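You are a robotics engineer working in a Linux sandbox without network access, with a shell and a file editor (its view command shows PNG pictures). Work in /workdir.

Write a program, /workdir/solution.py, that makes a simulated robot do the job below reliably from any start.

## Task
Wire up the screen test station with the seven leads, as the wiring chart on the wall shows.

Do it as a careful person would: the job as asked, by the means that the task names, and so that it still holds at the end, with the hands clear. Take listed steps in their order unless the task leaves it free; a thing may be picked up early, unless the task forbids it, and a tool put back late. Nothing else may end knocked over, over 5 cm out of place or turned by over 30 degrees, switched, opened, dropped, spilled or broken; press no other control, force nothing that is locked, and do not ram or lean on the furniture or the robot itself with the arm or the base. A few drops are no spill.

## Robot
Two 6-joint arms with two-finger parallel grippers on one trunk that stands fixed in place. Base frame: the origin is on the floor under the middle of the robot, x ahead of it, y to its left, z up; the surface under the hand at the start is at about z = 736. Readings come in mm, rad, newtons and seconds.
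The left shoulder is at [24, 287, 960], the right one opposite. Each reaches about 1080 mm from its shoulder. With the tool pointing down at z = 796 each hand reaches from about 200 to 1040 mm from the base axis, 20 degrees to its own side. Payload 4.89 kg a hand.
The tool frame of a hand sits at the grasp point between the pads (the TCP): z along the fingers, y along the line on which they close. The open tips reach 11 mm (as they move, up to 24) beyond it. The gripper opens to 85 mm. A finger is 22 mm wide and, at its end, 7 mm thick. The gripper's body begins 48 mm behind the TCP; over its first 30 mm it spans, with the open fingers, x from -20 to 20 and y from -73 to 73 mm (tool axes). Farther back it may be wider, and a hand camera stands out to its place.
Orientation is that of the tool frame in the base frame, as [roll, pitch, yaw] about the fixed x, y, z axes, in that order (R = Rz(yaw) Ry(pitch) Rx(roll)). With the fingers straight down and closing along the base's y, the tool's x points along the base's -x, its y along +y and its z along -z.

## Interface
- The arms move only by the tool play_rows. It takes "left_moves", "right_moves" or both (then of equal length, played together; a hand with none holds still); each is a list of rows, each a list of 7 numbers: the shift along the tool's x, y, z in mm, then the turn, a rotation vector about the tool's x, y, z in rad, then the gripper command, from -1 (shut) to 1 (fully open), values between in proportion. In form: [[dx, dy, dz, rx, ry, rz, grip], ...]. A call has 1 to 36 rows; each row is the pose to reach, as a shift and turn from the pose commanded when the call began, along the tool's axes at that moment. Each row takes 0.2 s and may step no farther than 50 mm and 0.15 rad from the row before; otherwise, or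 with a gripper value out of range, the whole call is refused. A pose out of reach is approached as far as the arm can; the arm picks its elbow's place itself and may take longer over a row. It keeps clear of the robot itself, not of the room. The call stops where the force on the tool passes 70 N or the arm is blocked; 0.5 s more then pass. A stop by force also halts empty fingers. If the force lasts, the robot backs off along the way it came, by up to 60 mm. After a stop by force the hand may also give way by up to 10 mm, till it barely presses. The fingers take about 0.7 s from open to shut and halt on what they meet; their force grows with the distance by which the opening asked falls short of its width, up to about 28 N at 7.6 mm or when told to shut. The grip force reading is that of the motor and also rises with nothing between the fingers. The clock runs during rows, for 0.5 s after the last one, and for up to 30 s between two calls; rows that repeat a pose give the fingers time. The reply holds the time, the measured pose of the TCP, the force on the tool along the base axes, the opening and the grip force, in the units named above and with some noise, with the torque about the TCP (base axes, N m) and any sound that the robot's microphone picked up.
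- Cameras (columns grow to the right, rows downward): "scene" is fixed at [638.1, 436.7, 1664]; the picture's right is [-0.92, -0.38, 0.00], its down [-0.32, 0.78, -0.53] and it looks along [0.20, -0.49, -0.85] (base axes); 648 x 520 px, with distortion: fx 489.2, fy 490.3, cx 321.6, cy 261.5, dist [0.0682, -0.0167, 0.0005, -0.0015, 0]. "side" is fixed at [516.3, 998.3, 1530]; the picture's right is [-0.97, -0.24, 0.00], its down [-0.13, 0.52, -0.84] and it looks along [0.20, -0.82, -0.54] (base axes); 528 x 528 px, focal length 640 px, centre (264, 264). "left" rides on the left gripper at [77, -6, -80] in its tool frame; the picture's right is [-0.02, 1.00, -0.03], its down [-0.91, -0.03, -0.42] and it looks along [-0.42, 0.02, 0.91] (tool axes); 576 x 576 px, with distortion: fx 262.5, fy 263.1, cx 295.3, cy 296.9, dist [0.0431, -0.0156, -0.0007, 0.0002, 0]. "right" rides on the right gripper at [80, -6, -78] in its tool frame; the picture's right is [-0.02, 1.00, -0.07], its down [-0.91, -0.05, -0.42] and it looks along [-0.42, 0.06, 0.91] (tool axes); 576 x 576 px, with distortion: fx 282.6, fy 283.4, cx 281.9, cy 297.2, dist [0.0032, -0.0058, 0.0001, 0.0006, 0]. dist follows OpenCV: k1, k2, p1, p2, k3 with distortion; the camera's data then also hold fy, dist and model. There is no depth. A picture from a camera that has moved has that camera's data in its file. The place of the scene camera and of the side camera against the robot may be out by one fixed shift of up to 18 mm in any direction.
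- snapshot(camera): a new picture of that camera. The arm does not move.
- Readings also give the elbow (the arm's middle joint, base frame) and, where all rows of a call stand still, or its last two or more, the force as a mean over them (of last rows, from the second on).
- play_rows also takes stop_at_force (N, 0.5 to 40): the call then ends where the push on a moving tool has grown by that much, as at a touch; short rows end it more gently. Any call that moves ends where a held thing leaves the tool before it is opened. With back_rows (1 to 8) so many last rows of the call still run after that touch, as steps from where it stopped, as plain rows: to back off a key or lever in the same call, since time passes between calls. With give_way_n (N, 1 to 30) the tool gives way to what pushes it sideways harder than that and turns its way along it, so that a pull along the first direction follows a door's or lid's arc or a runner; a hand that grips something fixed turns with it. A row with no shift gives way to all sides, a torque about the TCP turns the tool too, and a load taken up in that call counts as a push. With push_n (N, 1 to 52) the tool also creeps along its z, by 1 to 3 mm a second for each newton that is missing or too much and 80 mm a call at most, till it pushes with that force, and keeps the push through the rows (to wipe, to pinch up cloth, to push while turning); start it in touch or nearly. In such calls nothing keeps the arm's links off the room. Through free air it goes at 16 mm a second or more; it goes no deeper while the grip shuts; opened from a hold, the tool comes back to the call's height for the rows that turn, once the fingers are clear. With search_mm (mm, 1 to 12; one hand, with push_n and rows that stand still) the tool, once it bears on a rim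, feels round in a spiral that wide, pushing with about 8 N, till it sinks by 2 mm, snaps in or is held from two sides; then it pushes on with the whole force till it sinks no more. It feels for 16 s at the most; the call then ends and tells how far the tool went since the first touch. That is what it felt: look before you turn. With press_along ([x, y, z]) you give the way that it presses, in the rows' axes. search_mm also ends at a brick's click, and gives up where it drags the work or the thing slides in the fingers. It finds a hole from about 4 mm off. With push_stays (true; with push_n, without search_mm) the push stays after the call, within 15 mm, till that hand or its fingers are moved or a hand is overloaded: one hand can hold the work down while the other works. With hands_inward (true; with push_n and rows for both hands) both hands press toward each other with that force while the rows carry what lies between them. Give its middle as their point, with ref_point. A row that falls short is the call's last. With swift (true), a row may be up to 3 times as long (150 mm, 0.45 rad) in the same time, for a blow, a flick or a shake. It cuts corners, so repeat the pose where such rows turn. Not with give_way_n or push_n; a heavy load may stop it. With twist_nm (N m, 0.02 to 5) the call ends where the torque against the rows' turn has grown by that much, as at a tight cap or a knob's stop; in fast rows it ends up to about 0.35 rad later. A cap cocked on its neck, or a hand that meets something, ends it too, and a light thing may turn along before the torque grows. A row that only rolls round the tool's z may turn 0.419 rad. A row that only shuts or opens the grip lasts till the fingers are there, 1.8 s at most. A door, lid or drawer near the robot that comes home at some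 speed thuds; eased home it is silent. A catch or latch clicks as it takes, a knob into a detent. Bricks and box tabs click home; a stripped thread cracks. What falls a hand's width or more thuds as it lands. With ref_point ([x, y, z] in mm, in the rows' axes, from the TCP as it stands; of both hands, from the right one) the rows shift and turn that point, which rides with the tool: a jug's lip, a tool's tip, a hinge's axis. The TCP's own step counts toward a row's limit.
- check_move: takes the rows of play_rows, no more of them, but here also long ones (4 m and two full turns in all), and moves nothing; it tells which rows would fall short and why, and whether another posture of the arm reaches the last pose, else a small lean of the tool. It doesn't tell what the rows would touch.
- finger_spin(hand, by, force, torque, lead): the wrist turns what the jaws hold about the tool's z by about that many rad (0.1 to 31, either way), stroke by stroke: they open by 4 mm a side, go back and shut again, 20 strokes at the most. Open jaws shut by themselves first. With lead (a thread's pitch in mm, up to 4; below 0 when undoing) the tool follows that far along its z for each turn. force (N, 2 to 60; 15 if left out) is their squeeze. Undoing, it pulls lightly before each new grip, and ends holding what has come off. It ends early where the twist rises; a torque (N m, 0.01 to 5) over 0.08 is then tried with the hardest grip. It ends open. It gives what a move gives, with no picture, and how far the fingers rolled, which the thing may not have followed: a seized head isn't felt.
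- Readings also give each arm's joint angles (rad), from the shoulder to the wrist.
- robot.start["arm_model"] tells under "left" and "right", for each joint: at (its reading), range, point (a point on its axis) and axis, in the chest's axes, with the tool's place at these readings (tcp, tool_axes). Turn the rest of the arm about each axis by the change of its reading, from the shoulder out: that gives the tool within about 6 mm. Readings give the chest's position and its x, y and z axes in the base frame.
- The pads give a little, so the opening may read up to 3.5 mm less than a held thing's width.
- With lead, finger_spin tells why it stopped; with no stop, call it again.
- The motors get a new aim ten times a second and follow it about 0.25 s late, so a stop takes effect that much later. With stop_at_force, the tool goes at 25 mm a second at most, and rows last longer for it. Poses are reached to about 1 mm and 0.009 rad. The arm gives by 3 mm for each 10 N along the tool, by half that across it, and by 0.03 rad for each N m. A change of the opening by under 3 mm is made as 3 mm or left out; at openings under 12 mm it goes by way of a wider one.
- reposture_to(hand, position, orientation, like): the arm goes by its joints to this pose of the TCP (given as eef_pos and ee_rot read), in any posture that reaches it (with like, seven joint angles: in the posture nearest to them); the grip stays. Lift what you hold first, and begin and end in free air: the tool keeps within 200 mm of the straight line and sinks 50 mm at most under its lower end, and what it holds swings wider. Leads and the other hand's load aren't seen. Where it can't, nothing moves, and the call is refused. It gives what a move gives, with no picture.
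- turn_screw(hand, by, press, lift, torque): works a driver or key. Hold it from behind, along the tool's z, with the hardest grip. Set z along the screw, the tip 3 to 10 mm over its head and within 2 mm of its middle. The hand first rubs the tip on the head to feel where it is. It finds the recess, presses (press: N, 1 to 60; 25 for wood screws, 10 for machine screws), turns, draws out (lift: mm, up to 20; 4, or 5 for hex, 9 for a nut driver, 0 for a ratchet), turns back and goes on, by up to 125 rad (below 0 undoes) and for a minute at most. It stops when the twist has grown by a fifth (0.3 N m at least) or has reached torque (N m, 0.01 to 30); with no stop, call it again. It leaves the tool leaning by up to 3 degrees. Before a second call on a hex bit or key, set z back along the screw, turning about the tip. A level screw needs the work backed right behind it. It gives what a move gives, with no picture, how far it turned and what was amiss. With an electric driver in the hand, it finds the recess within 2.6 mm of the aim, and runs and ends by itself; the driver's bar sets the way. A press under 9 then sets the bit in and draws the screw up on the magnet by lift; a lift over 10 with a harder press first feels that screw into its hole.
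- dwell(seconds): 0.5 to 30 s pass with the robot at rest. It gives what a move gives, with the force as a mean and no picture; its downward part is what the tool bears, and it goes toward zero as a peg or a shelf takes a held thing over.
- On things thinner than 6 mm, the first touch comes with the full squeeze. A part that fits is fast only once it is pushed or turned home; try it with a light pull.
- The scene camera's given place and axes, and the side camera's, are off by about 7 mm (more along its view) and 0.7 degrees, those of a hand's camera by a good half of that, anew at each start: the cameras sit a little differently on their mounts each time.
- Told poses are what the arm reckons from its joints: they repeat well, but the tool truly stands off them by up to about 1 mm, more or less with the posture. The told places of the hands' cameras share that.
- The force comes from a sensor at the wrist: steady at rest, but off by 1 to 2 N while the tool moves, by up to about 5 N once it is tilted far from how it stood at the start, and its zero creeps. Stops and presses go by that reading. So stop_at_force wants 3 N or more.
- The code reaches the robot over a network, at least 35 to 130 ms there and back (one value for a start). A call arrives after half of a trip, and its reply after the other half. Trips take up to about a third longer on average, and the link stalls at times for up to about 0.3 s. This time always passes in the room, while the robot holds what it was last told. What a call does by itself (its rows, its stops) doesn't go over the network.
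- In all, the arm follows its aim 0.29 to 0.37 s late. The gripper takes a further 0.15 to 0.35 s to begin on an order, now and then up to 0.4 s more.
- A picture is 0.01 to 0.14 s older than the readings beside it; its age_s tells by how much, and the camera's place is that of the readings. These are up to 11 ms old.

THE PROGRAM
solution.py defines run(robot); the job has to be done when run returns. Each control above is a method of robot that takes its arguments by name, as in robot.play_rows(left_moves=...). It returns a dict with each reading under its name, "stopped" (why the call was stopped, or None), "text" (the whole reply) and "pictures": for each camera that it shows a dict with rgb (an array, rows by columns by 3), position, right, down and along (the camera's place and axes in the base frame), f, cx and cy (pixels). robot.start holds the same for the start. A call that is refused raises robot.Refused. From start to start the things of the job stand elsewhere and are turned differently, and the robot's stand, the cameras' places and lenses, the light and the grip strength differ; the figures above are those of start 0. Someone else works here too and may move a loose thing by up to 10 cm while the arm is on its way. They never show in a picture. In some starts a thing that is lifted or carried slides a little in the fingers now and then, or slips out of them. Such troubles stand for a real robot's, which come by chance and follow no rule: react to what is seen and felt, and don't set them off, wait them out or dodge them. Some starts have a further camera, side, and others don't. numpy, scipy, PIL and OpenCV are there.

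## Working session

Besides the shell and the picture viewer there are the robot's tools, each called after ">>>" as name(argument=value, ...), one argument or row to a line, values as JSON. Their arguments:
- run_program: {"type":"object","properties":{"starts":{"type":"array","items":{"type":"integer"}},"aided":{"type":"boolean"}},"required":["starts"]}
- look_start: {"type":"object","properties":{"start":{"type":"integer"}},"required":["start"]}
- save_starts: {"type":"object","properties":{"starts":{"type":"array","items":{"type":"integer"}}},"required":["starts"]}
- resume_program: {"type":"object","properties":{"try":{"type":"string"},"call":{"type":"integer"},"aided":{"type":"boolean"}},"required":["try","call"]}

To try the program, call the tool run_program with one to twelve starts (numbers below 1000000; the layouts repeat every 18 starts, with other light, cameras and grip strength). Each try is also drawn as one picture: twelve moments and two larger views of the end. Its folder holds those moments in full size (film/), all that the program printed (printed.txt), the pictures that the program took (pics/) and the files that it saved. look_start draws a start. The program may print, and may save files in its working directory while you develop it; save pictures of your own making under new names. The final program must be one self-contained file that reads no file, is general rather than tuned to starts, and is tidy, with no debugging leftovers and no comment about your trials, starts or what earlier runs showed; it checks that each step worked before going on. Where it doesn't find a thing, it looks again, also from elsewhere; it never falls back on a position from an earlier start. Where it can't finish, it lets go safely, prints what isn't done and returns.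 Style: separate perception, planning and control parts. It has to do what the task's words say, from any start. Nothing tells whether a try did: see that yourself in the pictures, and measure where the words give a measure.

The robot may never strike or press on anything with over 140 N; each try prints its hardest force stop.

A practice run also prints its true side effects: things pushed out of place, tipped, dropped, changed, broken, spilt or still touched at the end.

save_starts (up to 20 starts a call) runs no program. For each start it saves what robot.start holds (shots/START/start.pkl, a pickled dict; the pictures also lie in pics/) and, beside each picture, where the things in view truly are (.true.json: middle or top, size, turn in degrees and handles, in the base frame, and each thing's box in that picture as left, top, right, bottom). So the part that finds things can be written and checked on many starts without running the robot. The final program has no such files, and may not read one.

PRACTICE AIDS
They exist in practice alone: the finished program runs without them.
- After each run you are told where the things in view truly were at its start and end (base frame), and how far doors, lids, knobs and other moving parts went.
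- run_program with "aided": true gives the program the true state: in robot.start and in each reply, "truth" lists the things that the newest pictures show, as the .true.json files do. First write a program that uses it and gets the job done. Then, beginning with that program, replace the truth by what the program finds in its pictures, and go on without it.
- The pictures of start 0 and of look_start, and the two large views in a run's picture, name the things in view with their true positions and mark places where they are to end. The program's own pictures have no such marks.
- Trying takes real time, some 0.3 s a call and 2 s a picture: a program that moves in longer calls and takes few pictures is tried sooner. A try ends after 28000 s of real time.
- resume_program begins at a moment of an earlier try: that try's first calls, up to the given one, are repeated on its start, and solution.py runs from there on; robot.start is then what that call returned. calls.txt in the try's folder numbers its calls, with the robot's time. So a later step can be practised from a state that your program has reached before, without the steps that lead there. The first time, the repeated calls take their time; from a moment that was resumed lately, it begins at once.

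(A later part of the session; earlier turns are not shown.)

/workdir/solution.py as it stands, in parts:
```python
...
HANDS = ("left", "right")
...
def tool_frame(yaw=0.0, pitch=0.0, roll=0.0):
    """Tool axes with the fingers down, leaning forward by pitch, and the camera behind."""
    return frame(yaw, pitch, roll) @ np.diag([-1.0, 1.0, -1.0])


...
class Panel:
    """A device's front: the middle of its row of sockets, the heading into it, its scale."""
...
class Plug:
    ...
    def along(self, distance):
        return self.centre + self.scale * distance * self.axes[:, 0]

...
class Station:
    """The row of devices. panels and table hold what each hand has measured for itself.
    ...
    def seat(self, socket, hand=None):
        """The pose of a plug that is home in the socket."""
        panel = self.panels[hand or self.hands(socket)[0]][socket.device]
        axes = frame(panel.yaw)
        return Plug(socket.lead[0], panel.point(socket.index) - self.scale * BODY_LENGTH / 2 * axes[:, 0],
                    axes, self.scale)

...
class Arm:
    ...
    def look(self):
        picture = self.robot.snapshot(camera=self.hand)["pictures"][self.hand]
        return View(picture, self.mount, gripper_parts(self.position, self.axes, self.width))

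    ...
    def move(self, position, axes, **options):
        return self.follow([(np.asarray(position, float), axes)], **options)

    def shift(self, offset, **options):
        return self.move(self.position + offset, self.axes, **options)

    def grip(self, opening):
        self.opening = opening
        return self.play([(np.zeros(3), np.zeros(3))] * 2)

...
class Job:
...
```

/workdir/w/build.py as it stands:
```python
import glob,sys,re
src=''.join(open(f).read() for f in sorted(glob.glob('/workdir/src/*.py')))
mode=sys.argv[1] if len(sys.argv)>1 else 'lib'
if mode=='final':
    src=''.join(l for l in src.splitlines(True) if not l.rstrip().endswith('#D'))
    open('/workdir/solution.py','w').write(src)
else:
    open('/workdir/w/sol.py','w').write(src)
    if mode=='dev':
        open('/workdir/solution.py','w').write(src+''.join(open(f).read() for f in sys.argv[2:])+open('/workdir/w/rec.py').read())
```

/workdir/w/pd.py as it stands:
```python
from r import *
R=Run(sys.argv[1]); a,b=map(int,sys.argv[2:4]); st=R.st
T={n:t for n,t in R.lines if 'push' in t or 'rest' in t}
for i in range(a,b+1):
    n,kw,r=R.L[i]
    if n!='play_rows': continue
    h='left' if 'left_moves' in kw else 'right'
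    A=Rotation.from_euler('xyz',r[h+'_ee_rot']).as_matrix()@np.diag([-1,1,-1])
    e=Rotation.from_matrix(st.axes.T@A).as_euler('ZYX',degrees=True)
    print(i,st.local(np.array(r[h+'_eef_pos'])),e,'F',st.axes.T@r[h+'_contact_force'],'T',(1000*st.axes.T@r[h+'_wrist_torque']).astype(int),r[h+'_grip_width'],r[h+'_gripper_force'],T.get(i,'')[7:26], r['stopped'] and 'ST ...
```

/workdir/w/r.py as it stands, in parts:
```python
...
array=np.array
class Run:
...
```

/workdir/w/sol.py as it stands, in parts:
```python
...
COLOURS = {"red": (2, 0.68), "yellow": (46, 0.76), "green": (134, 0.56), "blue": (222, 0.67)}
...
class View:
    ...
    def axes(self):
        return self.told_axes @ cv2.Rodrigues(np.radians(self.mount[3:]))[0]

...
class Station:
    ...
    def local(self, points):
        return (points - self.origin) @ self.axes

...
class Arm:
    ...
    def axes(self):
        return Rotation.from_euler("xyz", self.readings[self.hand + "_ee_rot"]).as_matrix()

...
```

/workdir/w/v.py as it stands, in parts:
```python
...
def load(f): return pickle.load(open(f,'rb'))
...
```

```bash
cd /workdir && awk -F'[][ ]' '$2>=300 && $2<=410' runs/010_start9/debug.txt | cut -c1-220
```

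```text
[300 456s]    push [-4.4 -0.2 -0.3] [-14.6   1.    2.6] 11.5 False
[301 458s]    push [-4.1 -0.3 -0.5] [-15.    1.3   1.8] 11.5 False
[302 458s]    push [-3.4 -0.3 -1.1] [-16.9   0.7   2. ] 11.5 False
[304 460s]    rest [-3.3 -0.1 -0.9] [-0.1 -0.9 -2. ]
[304 460s] ! no click red [3.4 0.3 1.1] 17 16.0
[306 464s] down [-0.   0.3  0.5] [-0.2 -0.4  0.5] opening 19.2/19.4
[307 466s]    push [-9.9  0.   0. ] [0. 0. 0.] 6.8 False
[308 467s]    push [-9.8 -0.4 -0. ] [-3.9  1.5  0.6] 6.8 False
[309 468s]    push [-9.8 -0.5 -0.3] [-10.2   1.6   1.7] 6.8 False
[310 469s]    push [-9.6 -0.6 -0.7] [-13.    1.4   2. ] 6.8 False
[311 470s]    push [-9.5 -0.6 -1.1] [-15.9   1.6   2.2] 6.8 False
[312 470s]    push [-9.4 -0.8 -1.4] [-20.2   0.9   2. ] 6.8 False
[313 472s]    push [-9.4 -1.1 -1.9] [-22.9   0.5   2. ] 6.8 False
[314 472s]    push [-8.7 -1.2 -3. ] [-28.6   0.5   1.8] 6.8 False
[315 473s]    push [-7.5 -1.5 -2.6] [-28.8   0.1   2.4] 7.1 False
[316 474s]    push [-6.2 -1.5 -2.1] [-29.8   0.7   2.7] 7.1 False
[317 475s]    push [-5.9 -1.4 -2.5] [-32.7   0.8   3.4] 7.1 False
[318 476s]    push [-5.6 -1.5 -2.7] [-34.8   0.4   3.1] 7.1 False
[319 477s]    push [-5.5 -1.7 -3.1] [-39.1   2.7   3. ] 7.1 False
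[320 478s]    push [-5.3 -1.7 -3.6] [-45.6   2.9   3.4] 7.1 False
[321 479s]    push [-5.2 -1.8 -4.3] [-49.    3.2   4.2] 7.1 False
[322 480s]    push [-5.2 -1.8 -4.3] [-50.9   3.    3.3] 7.1 False
[325 483s]    rest [-5.4 -1.3 -1.1] [-2.7 -2.1  0. ]
[325 483s] ! no click red [5.2 1.8 4.3] 51 50.0
[341 506s] gaps bd-0.4 yd-0.1 yp-0.2 bp0.7 rp4.5
[341 506s] ! doubts 0 [('red lead A in the pattern generator', 4.5)]
[341 506s] FILLED 01111100000000
[341 506s] survey 9 rA(-89,189,22|92) rB(-149,-84,7|94) bB(-53,-32,-7|94) yB(-156,-315,-52|94) gm(-49,-138,7|91) yB(-151,-382,-37|94) bB(-56,-78,-7|93) rB(-139,-130,7|94) gm(-42,-183,0|89) extra []
[353 526s] gaps rp4.2
[353 526s] ! doubts 1 [('red lead A in the pattern generator', 4.2)]
[353 526s] FILLED 01111100000000
[353 526s] survey 9 rA(-88,189,22|94) rB(-150,-85,7|95) bB(-53,-33,-7|92) yB(-155,-314,-52|95) gm(-49,-137,7|90) yB(-151,-382,-37|95) bB(-57,-79,-7|95) rB(-139,-129,7|95) gm(-42,-184,7|91) extra []
[353 526s] ! STEP press red lead A in the pattern generator 4.165371698619847 left
[355 536s] down [-0.  -0.5 -0.3] [-1.1 -0.4  0.5] opening 20.1/19.4
[356 538s]    push [-9.5 -0.  -0. ] [0. 0. 0.] 6.5 False
[357 538s]    push [-9.6  0.1 -0.1] [-6.4 -0.2  1.1] 6.5 False
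[358 540s]    push [-9.5  0.1 -0.1] [-9.4 -0.   1.5] 6.5 False
[359 540s]    push [-9.5  0.2 -0.3] [-13.3   2.    2.3] 6.5 False
[360 542s]    push [-9.5 -0.1 -0.8] [-18.1   1.1   3. ] 6.5 False
[361 542s]    push [-9.2 -0.2 -1.6] [-20.9   0.9   3. ] 6.5 False
[362 543s]    push [-9.  -0.2 -2.1] [-26.6   0.8   2.1] 6.5 False
[363 544s]    push [-5.5 -0.5  0.4] [-21.6   2.1   5. ] 0.0 False
[365 546s]    rest [-5.9  0.3  1.2] [ 0.1 -1.5  1.7]
[365 546s] ! no click red [ 5.5  0.5 -0.4] 22 50.0
[381 570s] gaps bd-0.5 yd-0.1 yp-0.3 bp0.6 rp4.4
[381 570s] ! doubts 0 [('red lead A in the pattern generator', 4.4)]
[381 570s] FILLED 01111100000000
[381 570s] survey 9 rA(-88,190,22|92) rB(-150,-85,7|94) bB(-52,-33,-7|94) yB(-156,-315,-52|94) gm(-48,-138,7|91) yB(-151,-382,-37|94) bB(-56,-78,-7|94) rB(-139,-129,7|94) gm(-41,-183,7|89) extra []
[393 590s] gaps rp3.8
[393 590s] ! doubts 1 [('red lead A in the pattern generator', 3.8)]
[393 590s] FILLED 01111100000000
[393 590s] survey 9 rA(-87,189,22|95) rB(-149,-85,7|94) bB(-53,-33,-7|92) yB(-155,-314,-52|95) gm(-48,-137,7|89) yB(-151,-382,-37|95) bB(-57,-78,-7|95) rB(-139,-130,7|95) gm(-43,-184,7|91) extra []
[393 590s] ! STEP press red lead A in the pattern generator 3.817380347566611 left
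[395 600s] down [0.2 0.1 0.1] [-1.1 -0.6  0.5] opening 20.1/19.4
[396 602s]    push [-9.2  0.  -0. ] [0. 0. 0.] 6.5 False
[397 602s]    push [-9.1 -0.1 -0. ] [-7.3  1.7  1. ] 6.5 False
[398 603s]    push [-9.2 -0.2 -0.2] [-10.2   1.7   1.5] 6.5 False
[399 604s]    push [-9.1 -0.7 -0.5] [-15.6   1.2   2.1] 6.5 False
[400 605s]    push [-9.1 -0.7 -0.8] [-18.7   1.4   2.9] 6.5 False
[401 606s]    push [-8.8 -0.7 -1.5] [-21.    1.3   3.5] 6.5 False
[402 607s]    push [-8.7 -0.9 -2.1] [-26.5   0.7   2.7] 6.5 False
[403 608s]    push [-7.7 -1.  -2.2] [-27.    2.4   3. ] 6.8 False
[404 609s]    push [-5.6 -1.1  1. ] [-29.2   0.7   7.8] 0.0 False
[406 611s]    rest [-5.9 -0.9  1.8] [-0.9 -2.5  2.6]
[406 611s] ! no click red [ 5.6  1.1 -1. ] 29 50.0
```

```bash
cd /workdir/w && cat > ins2.py <<'E'
import sys,re,glob
import numpy as np
def arr(t): return [np.array(x.split(),float) for x in re.findall(r'\[([^\]]*)\]',t)]
run=sys.argv[1]; only=sys.argv[2] if len(sys.argv)>2 else ''
for d in sorted(glob.glob(f'/workdir/runs/{int(run):03d}_start*'),key=lambda d:int(d.split('start')[1])):
    L=[(int(m[1]),m[2].strip()) for l in open(d+'/debug.txt') if (m:=re.match(r'\[(\d+) \d+s\] (.*)',l))]
    cur=None; out=[]; P=[]
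    for n,t in L:
        if 'STEP' in t: cur=(n,t); out=[]; P=[]
        if t.startswith('push'):
            a=arr(t); P.append((*a[0],*a[1],float(t.split()[-2]),t.endswith('True')))
        if t.startswith('>>') and 'heard' in t and not P and out: out.append('HEARD')
        if t.startswith('searched'): out.append('S')
        if t.startswith('rest') and P:
            P=np.array(P); k=np.argmax(P[:,7]) if P[:,7].any() else len(P)-1
            out.append('%s F%.0f d%.1f y%.1f z%.1f w%.1f|end%.1f'%('CLICK' if P[:,7].any() else 'no',-P[:k+1,3].min(),P[k,0],P[k,1],P[k,2],P[k,6],arr(t)[0][0])); P=[]
        if t.startswith('gaps') and out:
            if only in cur[1] and (len(out)>1 or 'CLICK' not in out[0] or len(sys.argv)>3): print(d.split('start')[1],cur[0],re.sub(r"\[.*\]|[(',)]|STEP|\d\.\d+",'',cur[1]).replace('pattern generator','gen'),' ; '.join(out))
            out=[]
E
python3 ins2.py 10 red all
```

```text
0 635  red A  -> gen left CLICK F8 d-0.2 y-0.1 z-0.7 w11.5|end-0.1
0 683  red A  -> driver A left no F19 d-3.1 y0.6 z0.3 w11.5|end-3.1 ; CLICK F19 d-5.6 y-0.8 z-1.8 w6.5|end-5.8
0 741  red B  -> driver B right CLICK F15 d0.8 y-1.4 z-0.1 w11.5|end1.9
0 787  red B  -> gen right CLICK F12 d-1.3 y-0.1 z0.4 w11.5|end-0.3
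1 282  red A  -> driver A left CLICK F13 d0.6 y0.9 z-0.0 w11.5|end0.7
1 329  red A  -> gen left CLICK F13 d-0.5 y-0.2 z-0.5 w11.5|end-0.0
1 512  red B  -> driver B right no F19 d-2.7 y-1.1 z-0.7 w11.5|end-2.6 ; CLICK F34 d-1.2 y-0.3 z-3.7 w7.8|end-1.1
1 574  red B  -> gen right CLICK F15 d-1.5 y0.2 z-0.5 w11.5|end-0.1
2 116  red A  -> driver A left CLICK F12 d0.1 y0.8 z0.7 w11.2|end0.9
2 161  red A  -> gen left CLICK F10 d-1.1 y-0.1 z-0.0 w11.2|end0.0
2 423  red B  -> gen left CLICK F15 d-0.4 y0.0 z0.3 w11.2|end0.6
2 469  red B  -> driver B right CLICK F15 d0.9 y-0.8 z-0.0 w11.2|end1.0
4 289  red A  -> gen left CLICK F10 d0.2 y0.3 z0.3 w11.3|end0.2
4 367  red A  -> driver A left no F16 d-3.6 y1.0 z0.6 w11.3|end-3.6 ; CLICK F19 d-6.5 y0.5 z-2.4 w6.1|end-6.1
4 958  red B  -> driver B right CLICK F13 d0.4 y-0.7 z-0.3 w11.3|end0.5
4 1004  red B  -> gen right no F17 d-5.4 y0.1 z-0.1 w11.3|end-5.4 ; CLICK F20 d-5.8 y1.3 z-1.8 w6.4|end-5.5
6 88  red A  -> driver A left CLICK F10 d0.6 y0.9 z-0.1 w11.3|end0.7
6 133  red A  -> gen left no F18 d-3.8 y0.1 z0.5 w11.3|end-3.8 ; CLICK F17 d-6.7 y-1.1 z-0.7 w6.4|end-5.7
6 652  red B  -> driver B right CLICK F12 d-0.2 y-0.8 z0.4 w11.3|end0.8
6 1119  red B  -> gen right no F17 d-4.3 y0.3 z0.5 w11.3|end-4.2 ; CLICK F17 d-6.8 y0.7 z-1.0 w6.4|end-5.6
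7 89  red A  -> driver A left CLICK F10 d0.1 y1.0 z0.0 w11.5|end0.2
7 134  red A  -> gen left CLICK F14 d0.1 y0.2 z-0.4 w11.5|end0.4
7 453  red B  -> gen right CLICK F13 d-0.5 y0.1 z0.5 w11.5|end0.3
7 529  red B  -> driver B right CLICK F14 d1.2 y-0.7 z-0.3 w11.5|end1.5
8 379  red A  -> driver A left no F18 d-3.6 y1.0 z0.3 w11.2|end-3.6 ; CLICK F16 d-5.9 y-0.6 z-1.4 w6.5|end-5.8
8 771  red B  -> gen left no F16 d-3.9 y-0.2 z0.3 w11.2|end-3.9 ; CLICK F19 d-6.6 y-0.8 z-1.7 w6.8|end-5.8
8 826  red B  -> driver B right CLICK F8 d-0.4 y-1.0 z0.3 w11.2|end0.2
8 1001  red A  -> gen left CLICK F8 d-4.8 y-0.1 z0.1 w11.6|end-4.6
9 276  red A  -> gen left no F17 d-3.4 y-0.3 z-1.1 w11.5|end-3.3 ; no F51 d-5.2 y-1.8 z-4.3 w7.1|end-5.4
9 353 !  press red lead A in the gen  left no F27 d-5.5 y-0.5 z0.4 w0.0|end-5.9
9 393 !  press red lead A in the gen  left no F29 d-5.6 y-1.1 z1.0 w0.0|end-5.9
9 434  red A  -> driver A left S ; S ; no F17 d-6.3 y1.0 z0.3 w11.2|end-6.3 ; CLICK F20 d-5.3 y-1.0 z-2.6 w6.5|end-4.7
9 606  red B  -> driver B right no F17 d-3.6 y-1.0 z-0.5 w11.5|end-3.5 ; no F54 d-4.2 y0.4 z-5.7 w7.1|end-5.0
9 684 !  press red lead B in the driver B  right no F17 d-5.8 y0.2 z0.1 w0.0|end-6.3
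9 815  red B  -> gen right no F18 d-4.8 y-0.4 z0.3 w11.5|end-4.7 ; CLICK F20 d-6.0 y1.9 z-3.0 w6.5|end-5.2
10 308  red A  -> gen left no F16 d-3.3 y0.2 z-0.8 w11.2|end-3.3
10 419  red A  -> driver A left CLICK F15 d-0.8 y1.4 z0.0 w11.2|end0.2
10 467  red B  -> gen left S ; no F19 d-0.9 y0.0 z-0.6 w11.2|end-0.7 ; CLICK F33 d-3.5 y-1.4 z-3.4 w7.3|end-2.2
10 531  red B  -> driver B right CLICK F9 d-0.2 y-1.2 z-0.2 w11.2|end0.9
10 587 !  press red lead A in the gen  left CLICK F12 d-6.1 y0.1 z-1.0 w6.5|end-4.9
11 86  red A  -> driver A left no F17 d-3.6 y1.0 z0.0 w11.3|end-3.7 ; no F54 d-2.0 y0.7 z-5.6 w7.2|end-2.3
11 151  red A  -> gen left no F17 d-3.5 y0.3 z-0.5 w11.3|end-3.5 ; no F51 d-4.8 y-1.0 z-6.3 w7.2|end-5.5
11 657  red B  -> gen right no F16 d-4.3 y-0.3 z-0.6 w11.3|end-4.2 ; no F30 d-6.7 y1.3 z-2.4 w0.0|end-7.6
11 924  red B  -> driver B right no F17 d-3.5 y-0.7 z0.3 w11.3|end-3.4 ; CLICK F22 d-5.4 y0.5 z-1.8 w6.4|end-5.2
11 979  red B  -> gen right no F18 d-4.0 y0.0 z-0.0 w11.3|end-4.0 ; no F54 d-3.8 y1.5 z-6.3 w7.2|end-4.2
12 389  red A  -> gen left no F16 d-4.7 y0.1 z0.4 w11.2|end-4.8 ; CLICK F26 d-4.9 y-0.4 z-3.1 w6.8|end-5.0
12 961  red B  -> driver B right CLICK F12 d-0.6 y-0.5 z-0.7 w11.2|end0.6
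12 1069  red B  -> gen left CLICK F9 d-0.5 y0.2 z-0.1 w11.2|end-0.1
12 1234  red A  -> driver A left no F16 d-4.3 y0.8 z-0.4 w11.2|end-4.3 ; no F54 d-2.6 y0.1 z-5.5 w7.3|end-3.0
13 86  red A  -> driver A left no F17 d-3.7 y0.9 z-0.2 w11.2|end-3.7 ; CLICK F24 d-5.0 y0.5 z-2.7 w6.4|end-4.5
13 142  red A  -> gen right no F17 d-4.7 y-0.1 z0.4 w11.2|end-4.7 ; CLICK F19 d-5.3 y0.8 z-2.2 w6.4|end-5.1
13 560  red B  -> gen right CLICK F12 d-1.0 y0.0 z-0.1 w11.2|end-0.6
13 608  red B  -> driver B right no F19 d-2.8 y-0.8 z0.1 w11.2|end-2.8 ; CLICK F23 d-6.1 y-0.2 z-3.0 w6.0|end-5.8
```

```bash
cd /workdir/w && python3 ins2.py 10 yellow;  python3 ins2.py 10 blue;  python3 ins2.py 10 green
```

```text
0 367  yellow B  -> driver B right S ; no F18 d-4.0 y0.4 z-0.5 w15.6|end-4.1 ; CLICK F16 d-6.1 y0.4 z-3.0 w6.7|end-5.8
2 326  yellow A  -> driver A left no F16 d-4.9 y-0.5 z0.0 w15.1|end-4.9 ; CLICK F13 d-5.9 y-0.7 z-1.8 w6.5|end-5.8
2 381  yellow A  -> gen left S ; CLICK F12 d-1.0 y-0.3 z-0.1 w15.1|end-1.0
2 847  yellow B  -> gen right no F17 d-3.5 y0.3 z0.2 w15.1|end-3.5 ; CLICK F20 d-6.2 y1.1 z-2.2 w6.5|end-5.7
4 1104  yellow B  -> driver B right no F17 d-3.6 y0.7 z-0.4 w15.1|end-3.5 ; CLICK F25 d-5.6 y0.8 z-3.2 w6.4|end-5.7
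6 360  yellow A  -> gen left no F17 d-4.5 y-0.2 z0.1 w15.2|end-4.6 ; CLICK F18 d-5.6 y-0.9 z-2.2 w6.4|end-5.4
7 991  yellow B  -> gen right S ; no F17 d-5.0 y0.4 z-0.6 w15.5|end-4.9 ; CLICK F18 d-5.2 y1.3 z-1.1 w6.8|end-5.2
8 86  yellow A  -> driver A left S ; no F16 d-5.5 y-1.1 z0.6 w15.1|end-5.5 ; CLICK F16 d-5.7 y-0.7 z-0.8 w6.5|end-4.9
8 870  yellow B  -> gen right S ; S ; no F16 d-5.5 y0.1 z2.2 w15.1|end-5.5 ; CLICK F17 d-6.3 y0.2 z-0.5 w6.8|end-5.8
11 216  yellow A  -> driver A left no F21 d-1.5 y-0.8 z-0.3 w15.1|end-1.5
11 1318 !  press yellow lead A in the driver A  left no F12 d-4.2 y-0.5 z1.7 w0.0|end-4.3
12 130  yellow A  -> gen left S ; no F21 d-4.0 y-0.0 z-0.1 w14.7|end-4.0 ; CLICK F28 d-4.9 y-0.8 z-3.9 w6.4|end-5.0
12 825  yellow B  -> gen right S ; no F18 d-3.6 y0.0 z0.4 w14.7|end-3.6 ; CLICK F19 d-6.5 y0.2 z-1.9 w6.4|end-6.0
13 759  yellow B  -> gen right no F18 d-5.4 y0.5 z0.3 w15.2|end-5.4 ; CLICK F20 d-5.1 y0.8 z-1.7 w6.8|end-5.0
13 816  yellow B  -> driver B right S ; no F18 d-5.1 y0.1 z-0.1 w15.2|end-5.0
0 533  blue B  -> driver B right no F17 d-4.5 y-0.2 z-0.4 w19.2|end-4.5 ; CLICK F18 d-5.4 y0.3 z-2.3 w6.7|end-5.2
1 176  blue A  -> gen left S ; CLICK F15 d-0.7 y-0.4 z0.0 w19.2|end-0.4
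1 223  blue A  -> driver A left S ; no F16 d-5.2 y-0.0 z0.0 w19.2|end-5.2 ; CLICK F24 d-5.7 y-0.7 z-3.4 w6.3|end-5.5
1 657  blue B  -> driver B right no F17 d-3.1 y-0.2 z-0.5 w19.2|end-3.2 ; CLICK F20 d-6.0 y1.1 z-2.0 w6.3|end-5.7
1 714  blue B  -> gen right S ; S ; CLICK F16 d-4.9 y0.5 z-1.4 w19.2|end-4.6
2 206  blue A  -> gen left S ; CLICK F16 d-0.8 y-0.3 z0.2 w18.7|end-0.7
4 157  blue A  -> driver A left no F16 d-3.5 y0.2 z0.0 w19.1|end-3.5 ; CLICK F13 d-6.3 y-0.1 z-1.5 w6.4|end-6.2
4 902  blue B  -> gen right S ; no F18 d-4.3 y-0.2 z-0.1 w19.1|end-4.3 ; CLICK F21 d-6.3 y1.1 z-1.9 w6.4|end-5.9
6 268  blue A  -> driver A left CLICK F10 d-1.3 y-0.1 z0.2 w19.1|end-0.3 ; HEARD
6 487  blue B  -> gen right S ; no F16 d-4.6 y0.5 z0.3 w18.9|end-4.6 ; CLICK F17 d-5.9 y1.1 z-2.4 w6.4|end-5.8
7 604  blue B  -> driver B right no F16 d-3.8 y0.1 z-0.5 w19.5|end-3.9 ; CLICK F15 d-6.6 y0.2 z-1.3 w6.5|end-5.7
7 768  blue B  -> gen right no F16 d-4.8 y0.2 z0.4 w19.5|end-4.8 ; CLICK F17 d-5.6 y0.9 z-1.5 w6.8|end-5.5
8 280  blue B  -> driver B right no F16 d-3.6 y0.1 z0.2 w19.2|end-2.0 ; CLICK F16 d-7.7 y0.4 z-0.8 w6.0|end-7.8
8 333  blue B  -> gen right S ; CLICK F16 d-1.6 y-0.4 z0.3 w19.2|end-0.1
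8 645  blue A  -> driver A left no F16 d-3.6 y-0.3 z0.6 w19.2|end-3.6 ; CLICK F13 d-6.9 y-0.4 z-1.3 w6.5|end-6.1
9 219  blue A  -> driver A left no F20 d-3.9 y0.1 z-0.0 w19.2|end-3.9 ; CLICK F24 d-4.1 y-0.3 z-3.0 w6.8|end-3.3
10 209  blue A  -> gen left no F18 d-4.4 y-0.0 z0.5 w18.7|end-2.3 ; CLICK F16 d-7.9 y-0.5 z-1.8 w6.0|end-8.0
11 546  blue B  -> driver B right no F20 d-1.6 y0.1 z0.3 w18.8|end-1.2 ; no F53 d-1.3 y-0.5 z-5.2 w7.2|end-1.3
12 749  blue B  -> gen right S ; CLICK F15 d-0.0 y-0.2 z0.0 w18.7|end0.1
12 1362  blue A  -> gen left S ; no F17 d-3.9 y-0.0 z-0.6 w18.7|end-3.9 ; CLICK F35 d-3.1 y1.0 z-2.0 w3.3|end-4.8
13 245  blue A  -> driver A left S ; no F17 d-3.9 y0.2 z0.1 w18.9|end-4.0 ; CLICK F18 d-6.3 y-1.0 z-3.1 w6.0|end-5.5
0 473  green meter  -> light meter right no F16 d-5.1 y-0.3 z0.3 w11.3|end-5.1 ; CLICK F26 d-4.6 y0.8 z-2.4 w6.7|end-4.5
1 374  green meter  -> light meter right no F18 d-4.0 y0.1 z-0.2 w11.5|end-4.0 ; CLICK F28 d-2.2 y0.5 z-1.9 w7.0|end-2.2
6 591  green meter  -> gen right no F18 d-4.7 y0.4 z0.4 w11.3|end-4.7 ; CLICK F24 d-4.8 y1.0 z-1.5 w6.4|end-4.8
7 271  green meter  -> gen right no F18 d-4.4 y0.2 z0.2 w11.5|end-4.2 ; CLICK F24 d-5.7 y0.6 z-2.0 w6.8|end-5.2
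7 392  green meter  -> light meter right no F18 d-4.0 y0.1 z-0.9 w11.5|end-3.9 ; CLICK F33 d-3.8 y0.1 z-2.6 w7.1|end-3.7
9 886  green meter  -> light meter right no F17 d-3.3 y-0.4 z-0.7 w11.5|end-3.2 ; CLICK F28 d-2.9 y-0.0 z-2.1 w7.1|end-1.8
10 854  green meter  -> light meter right no F17 d-4.4 y0.2 z-0.3 w11.2|end-4.5 ; CLICK F30 d-3.6 y0.2 z-2.6 w7.3|end-2.8
11 839  green meter  -> light meter right no F16 d-4.6 y0.3 z0.5 w11.3|end-4.6 ; CLICK F18 d-5.7 y0.7 z-1.7 w6.4|end-5.5
12 645  green meter  -> light meter right no F18 d-4.7 y-0.1 z0.3 w11.2|end-4.7 ; CLICK F28 d-4.6 y-0.1 z-2.0 w6.8|end-4.4
13 450  green meter  -> gen right no F19 d-4.0 y0.2 z-0.8 w11.2|end-4.0 ; CLICK F27 d-3.3 y0.9 z-1.7 w6.8|end-3.2
```

```bash
cd /workdir/w && python3 pd.py 10/11 98 140 | cut -c1-150; grep -h "gaps" ../runs/010_start11/debug.txt | sed -n '2,8p;30,60p' | cut -c1-150
```

```text
98 [-73.5 149.   82.9] [-50.3 -13.2  -0. ] F [ 0.5 -0.8  0.2] T [106  93  10] 11.3 38.0   
99 [-35.6 278.2  59.5] [  0.6 -13.2   0.1] F [-0.5 -0.2  0.4] T [ 21 -49  20] 11.3 37.7   
101 [-35.7 278.2  59.5] [  0.6 -13.2   0.1] F [-0.2 -0.2  0.4] T [19  0 10] 11.3 37.9  [-14.1   0.3  -0.   
102 [-33.6 277.7  59.3] [  0.5 -13.1   0.1] F [-0.1 -0.2  0.4] T [29  1 20] 11.3 38.2  [-12.   -0.2  -0.3  
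103 [-32.3 277.8  59.8] [  0.6 -13.2   0.1] F [0.1 0.  0.6] T [-21  29  10] 11.3 37.5  [-10.7  -0.1   0.3  
104 [-31.3 277.2  59.5] [  0.5 -13.2   0.1] F [-0.6 -0.6  0.3] T [ 72 -67  20] 11.3 38.1  [-9.7 -0.7 -0. ] [  
105 [-29.2 278.8  59.7] [  0.7 -13.1   0.2] F [-2.1  2.2  0.8] T [120 -15 100] 11.3 37.7  [-7.6  1.   0.1] [  
106 [-28.3 278.7  59.8] [  0.7 -13.    0.3] F [-4.3  3.6  1.6] T [118  34 140] 11.3 37.6  [-6.8  1.   0.2] [  
107 [-27.4 278.9  59.7] [  0.7 -12.9   0.3] F [-6.6  3.4  1.6] T [108  33 130] 11.3 38.2  [-5.9  1.1  0. ] [  
108 [-27.1 278.9  59.7] [  0.7 -12.8   0.3] F [-8.4  3.6  1.8] T [ 84 163 130] 11.3 37.6  [-5.7  1.1 -0.1] [  
109 [-26.2 278.9  59.9] [  0.7 -12.6   0.3] F [-10.9   2.3   3.4] T [104 153 110] 11.3 38.0  [-4.8  1.2  0.1] [  
110 [-25.7 278.8  60. ] [  0.7 -12.5   0.4] F [-14.2   4.4   3.4] T [124 164 160] 11.3 37.8  [-4.4  1.1  0.1] [  
111 [-24.9 278.8  60. ] [  0.7 -12.3   0.4] F [-17.3   4.4   3.4] T [ 80 282 130] 11.3 37.9  [-3.6  1.   0. ] [  
112 [-25.2 278.9  59.7] [  0.7 -13.    0.3] F [-2.1  2.   0.3] T [119  14 100] 11.3 37.9  [-3.7  1.1  0.1] [  
113 [-24.9 278.1  59.8] [  0.7 -13.1   0.3] F [-0.5 -0.1  0.2] T [ 22 -69  10] 20.0 0.1   
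114 [-49.6 277.1  57.7] [  0.3 -11.8  -0.1] F [ 0.5 -0.1  0.4] T [37 81 20] 20.0 0.0   
115 [-49.6 277.1  57.6] [  0.3 -11.8  -0.1] F [ 0.4 -0.3  0.4] T [17 60  0] 6.4 36.3  [-9.6  0.  -0. ] [  
116 [-49.6 277.1  57.6] [  0.3 -11.7  -0.1] F [-3.  -0.2  0.9] T [-32  68   0] 6.4 36.4  [-9.7 -0.  -0.1] [  
117 [-49.5 277.   57.5] [  0.3 -11.4  -0.1] F [-9.4  0.5  2.1] T [ 44 171  60] 6.4 36.8  [-9.7 -0.1 -0.4] [  
118 [-49.3 277.   56.9] [  0.4 -11.2  -0.1] F [-11.9   0.2   2.3] T [ 34 171  50] 6.4 36.2  [-9.5 -0.  -1.2] [  
119 [-49.1 277.1  56.4] [  0.4 -10.8  -0.1] F [-17.1  -0.5   1.5] T [-10 299  40] 6.4 36.5  [-9.5  0.1 -2.1] [  
120 [-49.1 277.   55.9] [  0.4 -10.6  -0.1] F [-21.4   0.9   2. ] T [-22 369  60] 6.4 36.8  [-9.5 -0.  -2.7] [  
121 [-48.8 277.   55.9] [  0.4 -10.4  -0.1] F [-24.7   0.7   1.1] T [ -3 400  60] 6.4 36.6  [-9.3 -0.  -2.9] [  
122 [-48.2 277.1  55.8] [  0.4 -10.2  -0.1] F [-28.    0.5   1.5] T [-46 488  40] 6.4 36.1  [-8.8 -0.  -3.1] [  
123 [-47.6 277.   55. ] [ 0.4 -9.8 -0.1] F [-32.3   1.6   1.6] T [-31 619  70] 6.4 37.4  [-8.3 -0.1 -4.3] [  
124 [-46.2 276.8  54.8] [ 0.4 -9.8 -0.1] F [-32.6   0.6   2.1] T [ 47 652  90] 6.7 37.3  [-6.9 -0.3 -4.5] [  
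125 [-44.9 277.1  54.7] [ 0.5 -9.8 -0.1] F [-32.4   0.5   0.3] T [101 533 100] 6.7 37.3  [-5.6  0.  -4.6] [  
126 [-44.2 277.1  54.2] [ 0.5 -9.7 -0.1] F [-33.8   0.6   1.1] T [ 48 612  80] 7.2 37.4  [-5.   0.  -5.2] [  
127 [-43.9 277.1  54.1] [ 0.5 -9.6 -0.1] F [-36.8   0.7   1.5] T [ 38 631  90] 7.2 37.3  [-4.7  0.  -5.3] [  
128 [-43.2 277.3  53.7] [ 0.5 -9.2 -0.1] F [-42.4   2.1   0.5] T [ 45 721 140] 7.2 37.8  [-4.1  0.3 -6. ] [  
129 [-41.3 277.7  54.5] [ 0.5 -9.4  0. ] F [-41.1   3.    2.1] T [ 75 713  90] 7.2 37.4  [-2.2  0.7 -5.1] [  
130 [-41.2 277.7  54.5] [ 0.4 -9.2 -0. ] F [-43.4   1.9   3.4] T [113 754  90] 7.2 37.7  [-2.1  0.6 -5.2] [  
131 [-41.  277.7  54.5] [ 0.5 -9.   0.1] F [-47.4   3.9   4.7] T [111 824 110] 7.2 38.0  [-2.   0.7 -5.4] [  
132 [-40.9 277.7  54.6] [ 0.5 -8.7  0. ] F [-53.3   2.7   3.3] T [159 896 110] 7.2 37.2  [-2.   0.7 -5.6] [  
133 [-41.1 277.7  54.4] [ 0.4 -9.5 -0. ] F [-34.3   1.5   1.1] T [ 65 712  90] 7.2 37.7   
134 [-41.4 277.8  54.2] [  0.5 -10.4   0. ] F [-17.7   1.1   0.2] T [ 95 433  90] 7.2 37.4   
135 [-42.1 277.7  56. ] [  0.5 -11.4  -0.1] F [-1.9  2.   0. ] T [47 81 80] 7.2 37.5  [-2.3  0.6 -1.9] [  
136 [-41.3 277.8  57.1] [  0.6 -12.1  -0.4] F [-0.5 -0.   0.6] T [ 11 -49  10] 26.1 0.1   
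137 [-48.3 277.   90.5] [  0.6 -12.1  -0.4] F [-0.6 -0.1  0.1] T [ 13 -99   0] 26.1 0.1   
138 [-48.3 277.   90.4] [  0.6 -12.1  -0.4] F [-0.8 -0.3  0. ] T [  43 -108   20] 60.0 0.2   
139 [-58.2 277.5 134.9] [  0.6 -12.1  -0.4] F [-0.3  0.1 -0.2] T [ -8 -50 -20] 60.0 0.1   
140 [-115.3  108.4  218.2] [-0.  -4.9  0.2] F [-0.1 -0.3  0.3] T [60 -7 10] 60.0 0.1   
[151 200s] gaps rd-0.4
[216 287s] gaps rd-0.1 rp1.9
[266 361s] gaps rd0.0 yd2.1 rp1.8
[312 430s] gaps rd0.2 yd1.7 yp-1.6 rp1.5
[343 488s] gaps rd-0.0 yd2.1 yp-1.1 rp2.0
[372 540s] gaps rd-0.2 yd2.0 yp-1.1 rp1.8
[400 590s] gaps rd0.1 yd2.1 yp-1.4 rp2.0
[1163 1713s] gaps rp2.3
[1192 1765s] gaps rd-0.1 bd-1.1 yd2.2 yp-1.4 rp2.0 rp0.2 bp-0.2 yp-1.6 gp-1.7 yd-0.9 bd-0.7 rd-1.0 gl-1.7
[1221 1817s] gaps rd-0.1 bd-1.1 yd2.1 yp-1.3 rp2.1 rp0.1 bp-0.5 yp-1.5 gp-1.6 yd-1.1 bd-0.8 rd-1.2 gl-1.6
[1250 1869s] gaps rd-0.2 bd-1.2 yd1.9 yp-1.3 rp2.2 rp0.3 bp-0.4 yp-1.7 gp-1.8 yd-0.9 bd-0.6 rd-1.0 gl-1.8
[1278 1914s] gaps rd-0.1 bd-1.0 yd2.2 yp-1.4 rp2.2 rp0.1 bp-0.4 yp-1.5 gp-1.8 yd-0.9 bd-0.7 rd-0.8 gl-1.7
[1306 1959s] gaps rd-0.0 bd-1.0 yd2.4 yp-1.2 rp2.1 rp0.2 bp-0.3 yp-1.2 gp-1.8 yd-1.0 bd-0.6 rd-0.9 gl-1.7
[1318 1978s] gaps yd2.3
[1342 2016s] gaps rd-0.2 bd-1.2 yd1.2 yp-1.4 rp1.9 rp0.3 bp-0.3 yp-1.2 gp-1.9 yd-1.0 bd-0.8 rd-0.9 gl-1.7
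[1368 2058s] gaps rd-0.1 bd-1.1 yd1.3 yp-1.4 rp2.1 rp0.5 bp-0.2 yp-1.5 gp-1.9 yd-0.9 bd-0.7 rd-1.0 gl-1.7
[1396 2104s] gaps rd-0.0 bd-1.2 yd1.5 yp-1.1 rp2.1 rp0.1 bp-0.4 yp-1.5 gp-1.8 yd-1.2 bd-0.9 rd-1.1 gl-1.8
[1425 2156s] gaps rd-0.2 bd-1.1 yd1.3 yp-1.9 rp1.9 rp0.3 bp-0.5 yp-1.9 gp-1.8 yd-1.0 bd-0.6 rd-0.9 gl-1.5
[1454 2208s] gaps rd0.1 bd-1.1 yd1.5 yp-1.4 rp2.0 rp0.1 bp-0.4 yp-1.7 gp-2.1 yd-1.2 bd-1.0 rd-1.3 gl-2.0
[1485 2265s] gaps rd-0.0 bd-0.9 yd1.2 yp-1.8 rp2.3 rp0.9 bp-0.3 yp-1.3 gp-1.6 yd-1.0 bd-0.6 rd-0.9 gl-1.4
[1512 2308s] gaps rd-0.1 bd-1.2 yd1.2 yp-1.5 rp2.0 rp0.0 bp-0.4 yp-1.7 gp-1.8 yd-0.9 bd-0.6 rd-1.0 gl-1.6
[1539 2351s] gaps rd-0.1 bd-1.4 yd1.2 yp-2.1 rp2.3 rp0.2 bp-0.3 yp-1.3 gp-2.0 yd-1.2 bd-0.9 rd-1.0 gl-1.8
[1551 2370s] gaps rp2.2
```

```bash
cd /workdir/w && for s in 0 1 2 4 6 7 8 9 10 11 12 13; do echo -n "$s: "; grep -c ">>.*heard" ../runs/010_start$s/debug.txt | tr '\n' ' '; grep -h "gaps" ../runs/010_start$s/debug.txt | awk 'NF>10' | tail -1; done; grep -h ">>.*heard" ../runs/010_start11/debug.txt | cut -c1-200
```

```text
0: 14 [835 1241s] gaps rd-1.8 bd-0.5 yd-0.7 yp-0.8 bp-0.4 rp1.0 rp-0.2 bp-0.2 yp1.4 gp0.7 yd-0.1 bd-0.5 rd-1.1 gl-0.9
1: 19 [949 1402s] gaps rd-0.8 bd0.1 yd0.5 yp-0.2 bp-0.3 rp0.1 rp0.5 bp0.6 yp0.3 gp0.5 yd-0.7 bd-0.8 rd-0.7 gl-0.7
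2: 15 [947 1566s] gaps rd-0.9 bd-0.4 yd0.9 yp-0.6 bp0.2 rp0.3 rp0.8 bp0.1 yp0.6 gp-0.3 yd-0.3 bd-0.6 rd-1.0 gl-1.0
4: 23 [1161 1823s] gaps rd-0.9 bd0.4 yd-0.1 yp-0.7 bp-0.5 rp-0.1 rp-0.0 bp0.0 yp0.3 gp0.6 yd-0.1 bd-0.2 rd-0.9 gl-0.6
6: 23 [1176 1772s] gaps rd-1.0 bd-1.2 yd-0.1 yp-0.3 bp-0.1 rp0.4 rp0.1 bp0.5 yp0.2 gp1.1 yd-0.3 bd-0.3 rd-0.9 gl-0.7
7: 17 [1094 1674s] gaps rd-1.1 bd-0.5 yd-0.5 yp-0.7 bp-1.4 rp0.1 rp-0.4 bp-1.8 yp-0.4 gp-1.3 yd-1.3 bd-1.1 rd-1.4 gl-1.8
8: 18 [1044 1584s] gaps rd-0.5 bd-0.3 yd0.6 yp1.2 bp-1.2 rp-0.9 rp-0.5 bp-1.0 yp-0.1 gp-1.8 yd-1.0 bd-0.8 rd-1.5 gl-1.4
9: 12 [1150 1786s] gaps rd-1.7 bd-0.7 yd-0.0 yp-0.3 bp1.0 rp4.8 rp1.1 bp0.8 yp1.1 gp0.9 yd-0.9 bd-0.7 rd6.7 gl-1.5
10: 31 [1449 2227s] gaps rd-1.6 bd-0.9 yd-0.6 yp-0.3 bp-0.1 rp-0.0 rp0.6 bp0.4 yp0.2 gp-0.2 yd-0.2 bd0.4 rd-1.1 gl-0.9
11: 19 [1539 2351s] gaps rd-0.1 bd-1.4 yd1.2 yp-2.1 rp2.3 rp0.2 bp-0.3 yp-1.3 gp-2.0 yd-1.2 bd-0.9 rd-1.0 gl-1.8
12: 43 [1472 2403s] gaps rd0.0 bd-1.2 yd-0.5 yp-0.0 bp0.5 rp0.4 rp-0.6 bp-0.1 yp0.2 gp-0.9 yd-0.5 bd-0.9 rd-1.5 gl-1.2
13: 14 [906 1446s] gaps rd-1.1 bd-0.3 yd-0.1 yp-0.5 bp-1.1 rp-0.3 rp-0.7 bp-0.6 yp-0.4 gp-1.2 yd-1.0 bd-1.6 rd-1.9 gl-1.5
[293 406s]    >> None [-10.1   0.4   2.2] ['heard: snap']
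[327 465s]    >> stopped in row 11 (left hand): the force on the tool changed by as much as was asked; the commanded pose now lies on the row's line, as far along as the tool got [0.1 0.6 2.2] ['heard
[383 563s]    >> stopped in row 4 (left hand): the force on the tool changed by as much as was asked; the commanded pose now lies on the row's line, as far along as the tool got [ 0.2 -0.5  2.4] ['hea
[427 631s]    >> None [-16.2   1.5   4. ] ['heard: snap']
[501 755s]    >> stopped in row 12 (left hand): the force on the tool changed by as much as was asked; the commanded pose now lies on the row's line, as far along as the tool got [ 0.4 -0.4  1.6] ['he
[530 807s]    >> stopped in row 12 (left hand): the force on the tool changed by as much as was asked; the commanded pose now lies on the row's line, as far along as the tool got [ 0.1 -0.2  1.6] ['he
[573 875s]    >> None [0.1 1.1 0.9] ['heard: snap']
[638 959s]    >> None [-8.9  0.6  0.6] ['heard: snap']
[819 1228s]    >> None [-16.3   1.6   2.8] ['heard: snap']
[876 1305s]    >> None [-14.9   1.5   1.1] ['heard: snap']
[959 1427s]    >> None [-13.4   2.    0.8] ['heard: snap']
[1073 1586s]    >> None [-10.8  -0.1   2.6] ['heard: snap']
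[1131 1670s]    >> None [-9.7  2.5  2.1] ['heard: snap']
[1176 1742s]    >> stopped in row 12 (left hand): the force on the tool changed by as much as was asked; the commanded pose now lies on the row's line, as far along as the tool got [-0.1 -0.1  1.1] ['
[1205 1794s]    >> stopped in row 12 (left hand): the force on the tool changed by as much as was asked; the commanded pose now lies on the row's line, as far along as the tool got [ 0.6 -0.1  1.1] ['
[1234 1846s]    >> stopped in row 12 (left hand): the force on the tool changed by as much as was asked; the commanded pose now lies on the row's line, as far along as the tool got [ 0.4 -0.3  2.2] ['
[1474 2253s]    >> None [-0.2  0.3 -0.1] ['heard: thud']
[1496 2285s]    >> stopped in row 3 (left hand): the force on the tool changed by as much as was asked; the commanded pose now lies on the row's line, as far along as the tool got [ 0.1 -0.2  0.6] ['h
[1523 2328s]    >> stopped in row 3 (left hand): the force on the tool changed by as much as was asked; the commanded pose now lies on the row's line, as far along as the tool got [ 0.2 -1.2  1.1] ['h
```

```bash
cd /workdir/w && cat > ex.py <<'E'
from r import *
import glob,pickle
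out=[]
for run in sys.argv[1:]:
  for d in sorted(glob.glob(f'/workdir/runs/{int(run):03d}_start*'),key=lambda d:int(d.split('start')[1])):
    s=d.split('start')[1]; R=Run(f'{run}/{s}'); st=R.st; P=[]; ph=0; held=None; plug=None; inh=None; settle=None
    for n,t in R.lines:
        t=t.strip()
        if 'STEP' in t: cur=(n,t); ph=int('press' in t); P=[]
        if t.startswith('held'): held=t
        if t.startswith('plug'): plug=t
        if t.startswith('inhand'): inh=t
        if t.startswith('settle'): settle=t
        if t.startswith('push'):
            k=n
            while R.L[k][0]!='play_rows': k-=1
            _,kw,r=R.L[k]; h='left' if 'left_moves' in kw else 'right'
            a=[np.array(x.split(),float) for x in re.findall(r'\[([^\]]*)\]',t)]
            A=Rotation.from_euler('xyz',r[h+'_ee_rot']).as_matrix()@np.diag([-1,1,-1])
            P.append([*a[0],*a[1],*(1000*st.axes.T@r[h+'_wrist_torque']),*st.local(np.array(r[h+'_eef_pos'])),*Rotation.from_matrix(st.axes.T@A).as_euler('ZYX',degrees=True),r[h+'_grip_width'],t.endswith('True'),'search_mm' in kw])
        if t.startswith('rest') and P:
            out.append(dict(run=run,start=s,call=cur[0],step=cur[1],colour=[c for c in COLOURS if c in cur[1]][0],hand=h,phase=ph,P=np.array(P),held=held,plug=plug,inhand=inh,settle=settle)); ph+=1; P=[]
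pickle.dump(out,open('/workdir/w/push.pkl','wb')); print(len(out))
E
python3 ex.py 10 && cat > pp2.py <<'E'
import pickle,numpy as np,cv2,sys
D=pickle.load(open('/workdir/w/push.pkl','rb'))
W=np.full((900,1500,3),255,np.uint8)
for ci,c in enumerate(['red','yellow','blue','green']):
    ox,oy=(ci%2)*750+30,(ci//2)*450+420
    def xy(d,f): return int(ox+(d+14)*42),int(oy-f*16)
    for d in range(-14,3,2): cv2.line(W,xy(d,0),xy(d,25),(220,220,220),1); cv2.putText(W,str(d),xy(d,-1.2),0,.4,(0,0,0))
    for f in range(0,26,5): cv2.line(W,xy(-14,f),xy(2,f),(220,220,220),1); cv2.putText(W,str(f),xy(-14.6,f),0,.4,(0,0,0))
    cv2.putText(W,c,xy(-13,23),0,.8,(0,0,0))
    for i,e in enumerate(D):
        if e['colour']!=c or e['phase']: continue
        P=e['P']
        if P[:,17].any(): continue
        nxt=D[i+1] if i+1<len(D) and D[i+1]['call']==e['call'] else None
        col=(0,160,0) if P[:,16].any() else (255,120,0) if nxt is not None and nxt['P'][:,16].any() else (0,0,255)
        k=np.argmax(P[:,16])+1 if P[:,16].any() else len(P)
        cv2.polylines(W,[np.array([xy(p[0],-p[3]) for p in P[:k]])],False,col,1,cv2.LINE_AA)
cv2.imwrite('/workdir/w/o.png',W)
E
python3 pp2.py
```

```text
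233
```

View /workdir/w/o.png

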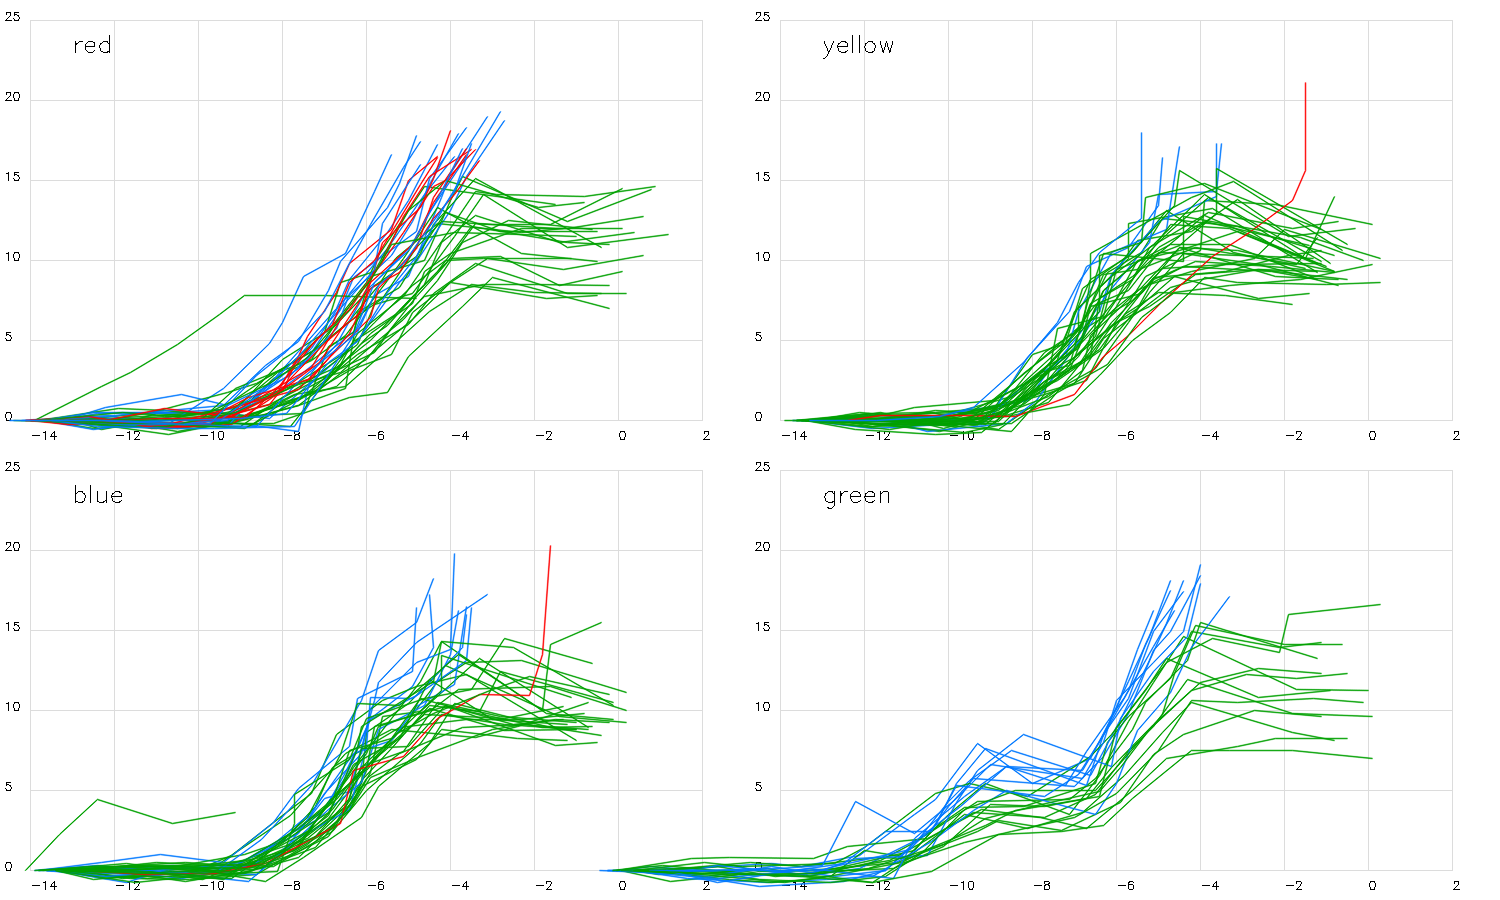

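```bash
cd /workdir && sed -n 98,116p runs/010_start11/calls.txt | cut -c1-140; cat > w/mkx.py <<'E'
# usage: mkx.py 10/11 body.py  -> solution.py that resumes with the measured station
import sys,re,subprocess
a,b=sys.argv[1].split('/'); d=f'/workdir/runs/{int(a):03d}_start{b}'
T=open(d+'/debug.txt').read()
ex=re.search(r'EXACT (.*)',T)[1]; tab={m[0]:float(m[1]) for m in re.findall(r'table (\w+) ([\d.]+)',T)}
pre=f'''
def resumed(robot, filled="0"*14):
    job = Job(robot); M, P = {ex}
    print("EXACT", (M, P))
    for h in HANDS: job.arms[h].mount[:] = M[h]; job.arms[h].opening = 0.0 if robot.start[h+"_gripper_force"] > 5 else job.arms[h].width
    job.station = Station({{h: {{n: Panel(n, np.array(m), y, k) for n, (m, y, k) in p.items()}} for h, p in P.items()}})
    job.station.table.update({tab})
    for h in HANDS: print("table", h, job.station.table[h])
    for s, c in zip(job.station.sockets, filled): s.filled = c == "1"
    return job
'''
open('/tmp/pre.py','w').write(pre)
subprocess.run(['python3','/workdir/w/build.py','dev','/tmp/pre.py',sys.argv[2]],check=True)
E
cat > w/x1.py <<'E'
def show(arm, seat, idle, tag=""):
    A = seat.axes.T @ arm.axes @ np.diag([-1, 1, -1])
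    pad = arm.position + 18 * arm.axes[:, 2]
    print("!", tag, seat.axes.T @ (pad - seat.centre), Rotation.from_matrix(A).as_euler("ZYX", degrees=True), "F", seat.axes.T @ (arm.force - idle), (1000*seat.axes.T @ arm.readings[arm.hand + "_wrist_torque"]).astype(int), arm.width, arm.sounds)
def run(robot):
    job = resumed(robot); st = job.station; arm = job.arms["left"]; seat = st.seat(st.sockets[0], "left")
    arm.grip(20)
    idle = arm.force
    axes = seat.axes @ tool_frame(0, 2)
    pad = seat.along(-5 - 13.5 - 12)
    arm.move(pad - 16 * axes[:, 2], axes, stride=5)
    arm.look()
    arm.grip(0.0)
    show(arm, seat, idle)
    for _ in range(25):
        e = seat.axes.T @ (pad - arm.position - 16 * arm.axes[:, 2])
        arm.shift(seat.axes @ [1.5, 0.7 * e[1], 0.7 * e[2] + 0.2], rest=0)
        show(arm, seat, idle)
        if arm.sounds or (idle - arm.force) @ seat.axes[:, 0] > 50: break
E
python3 w/mkx.py 10/11 w/x1.py
```

```text
98 137.9 s play_rows
99 145.9 s play_rows
100 146.0 s snapshot
101 147.1 s play_rows
102 148.0 s play_rows
103 148.8 s play_rows
104 149.7 s play_rows
105 150.5 s play_rows
106 151.4 s play_rows
107 152.2 s play_rows
108 153.1 s play_rows
109 153.9 s play_rows
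110 154.8 s play_rows
111 155.6 s play_rows
112 156.5 s play_rows
113 157.9 s play_rows
114 159.8 s play_rows
115 161.2 s play_rows
116 162.1 s play_rows
```

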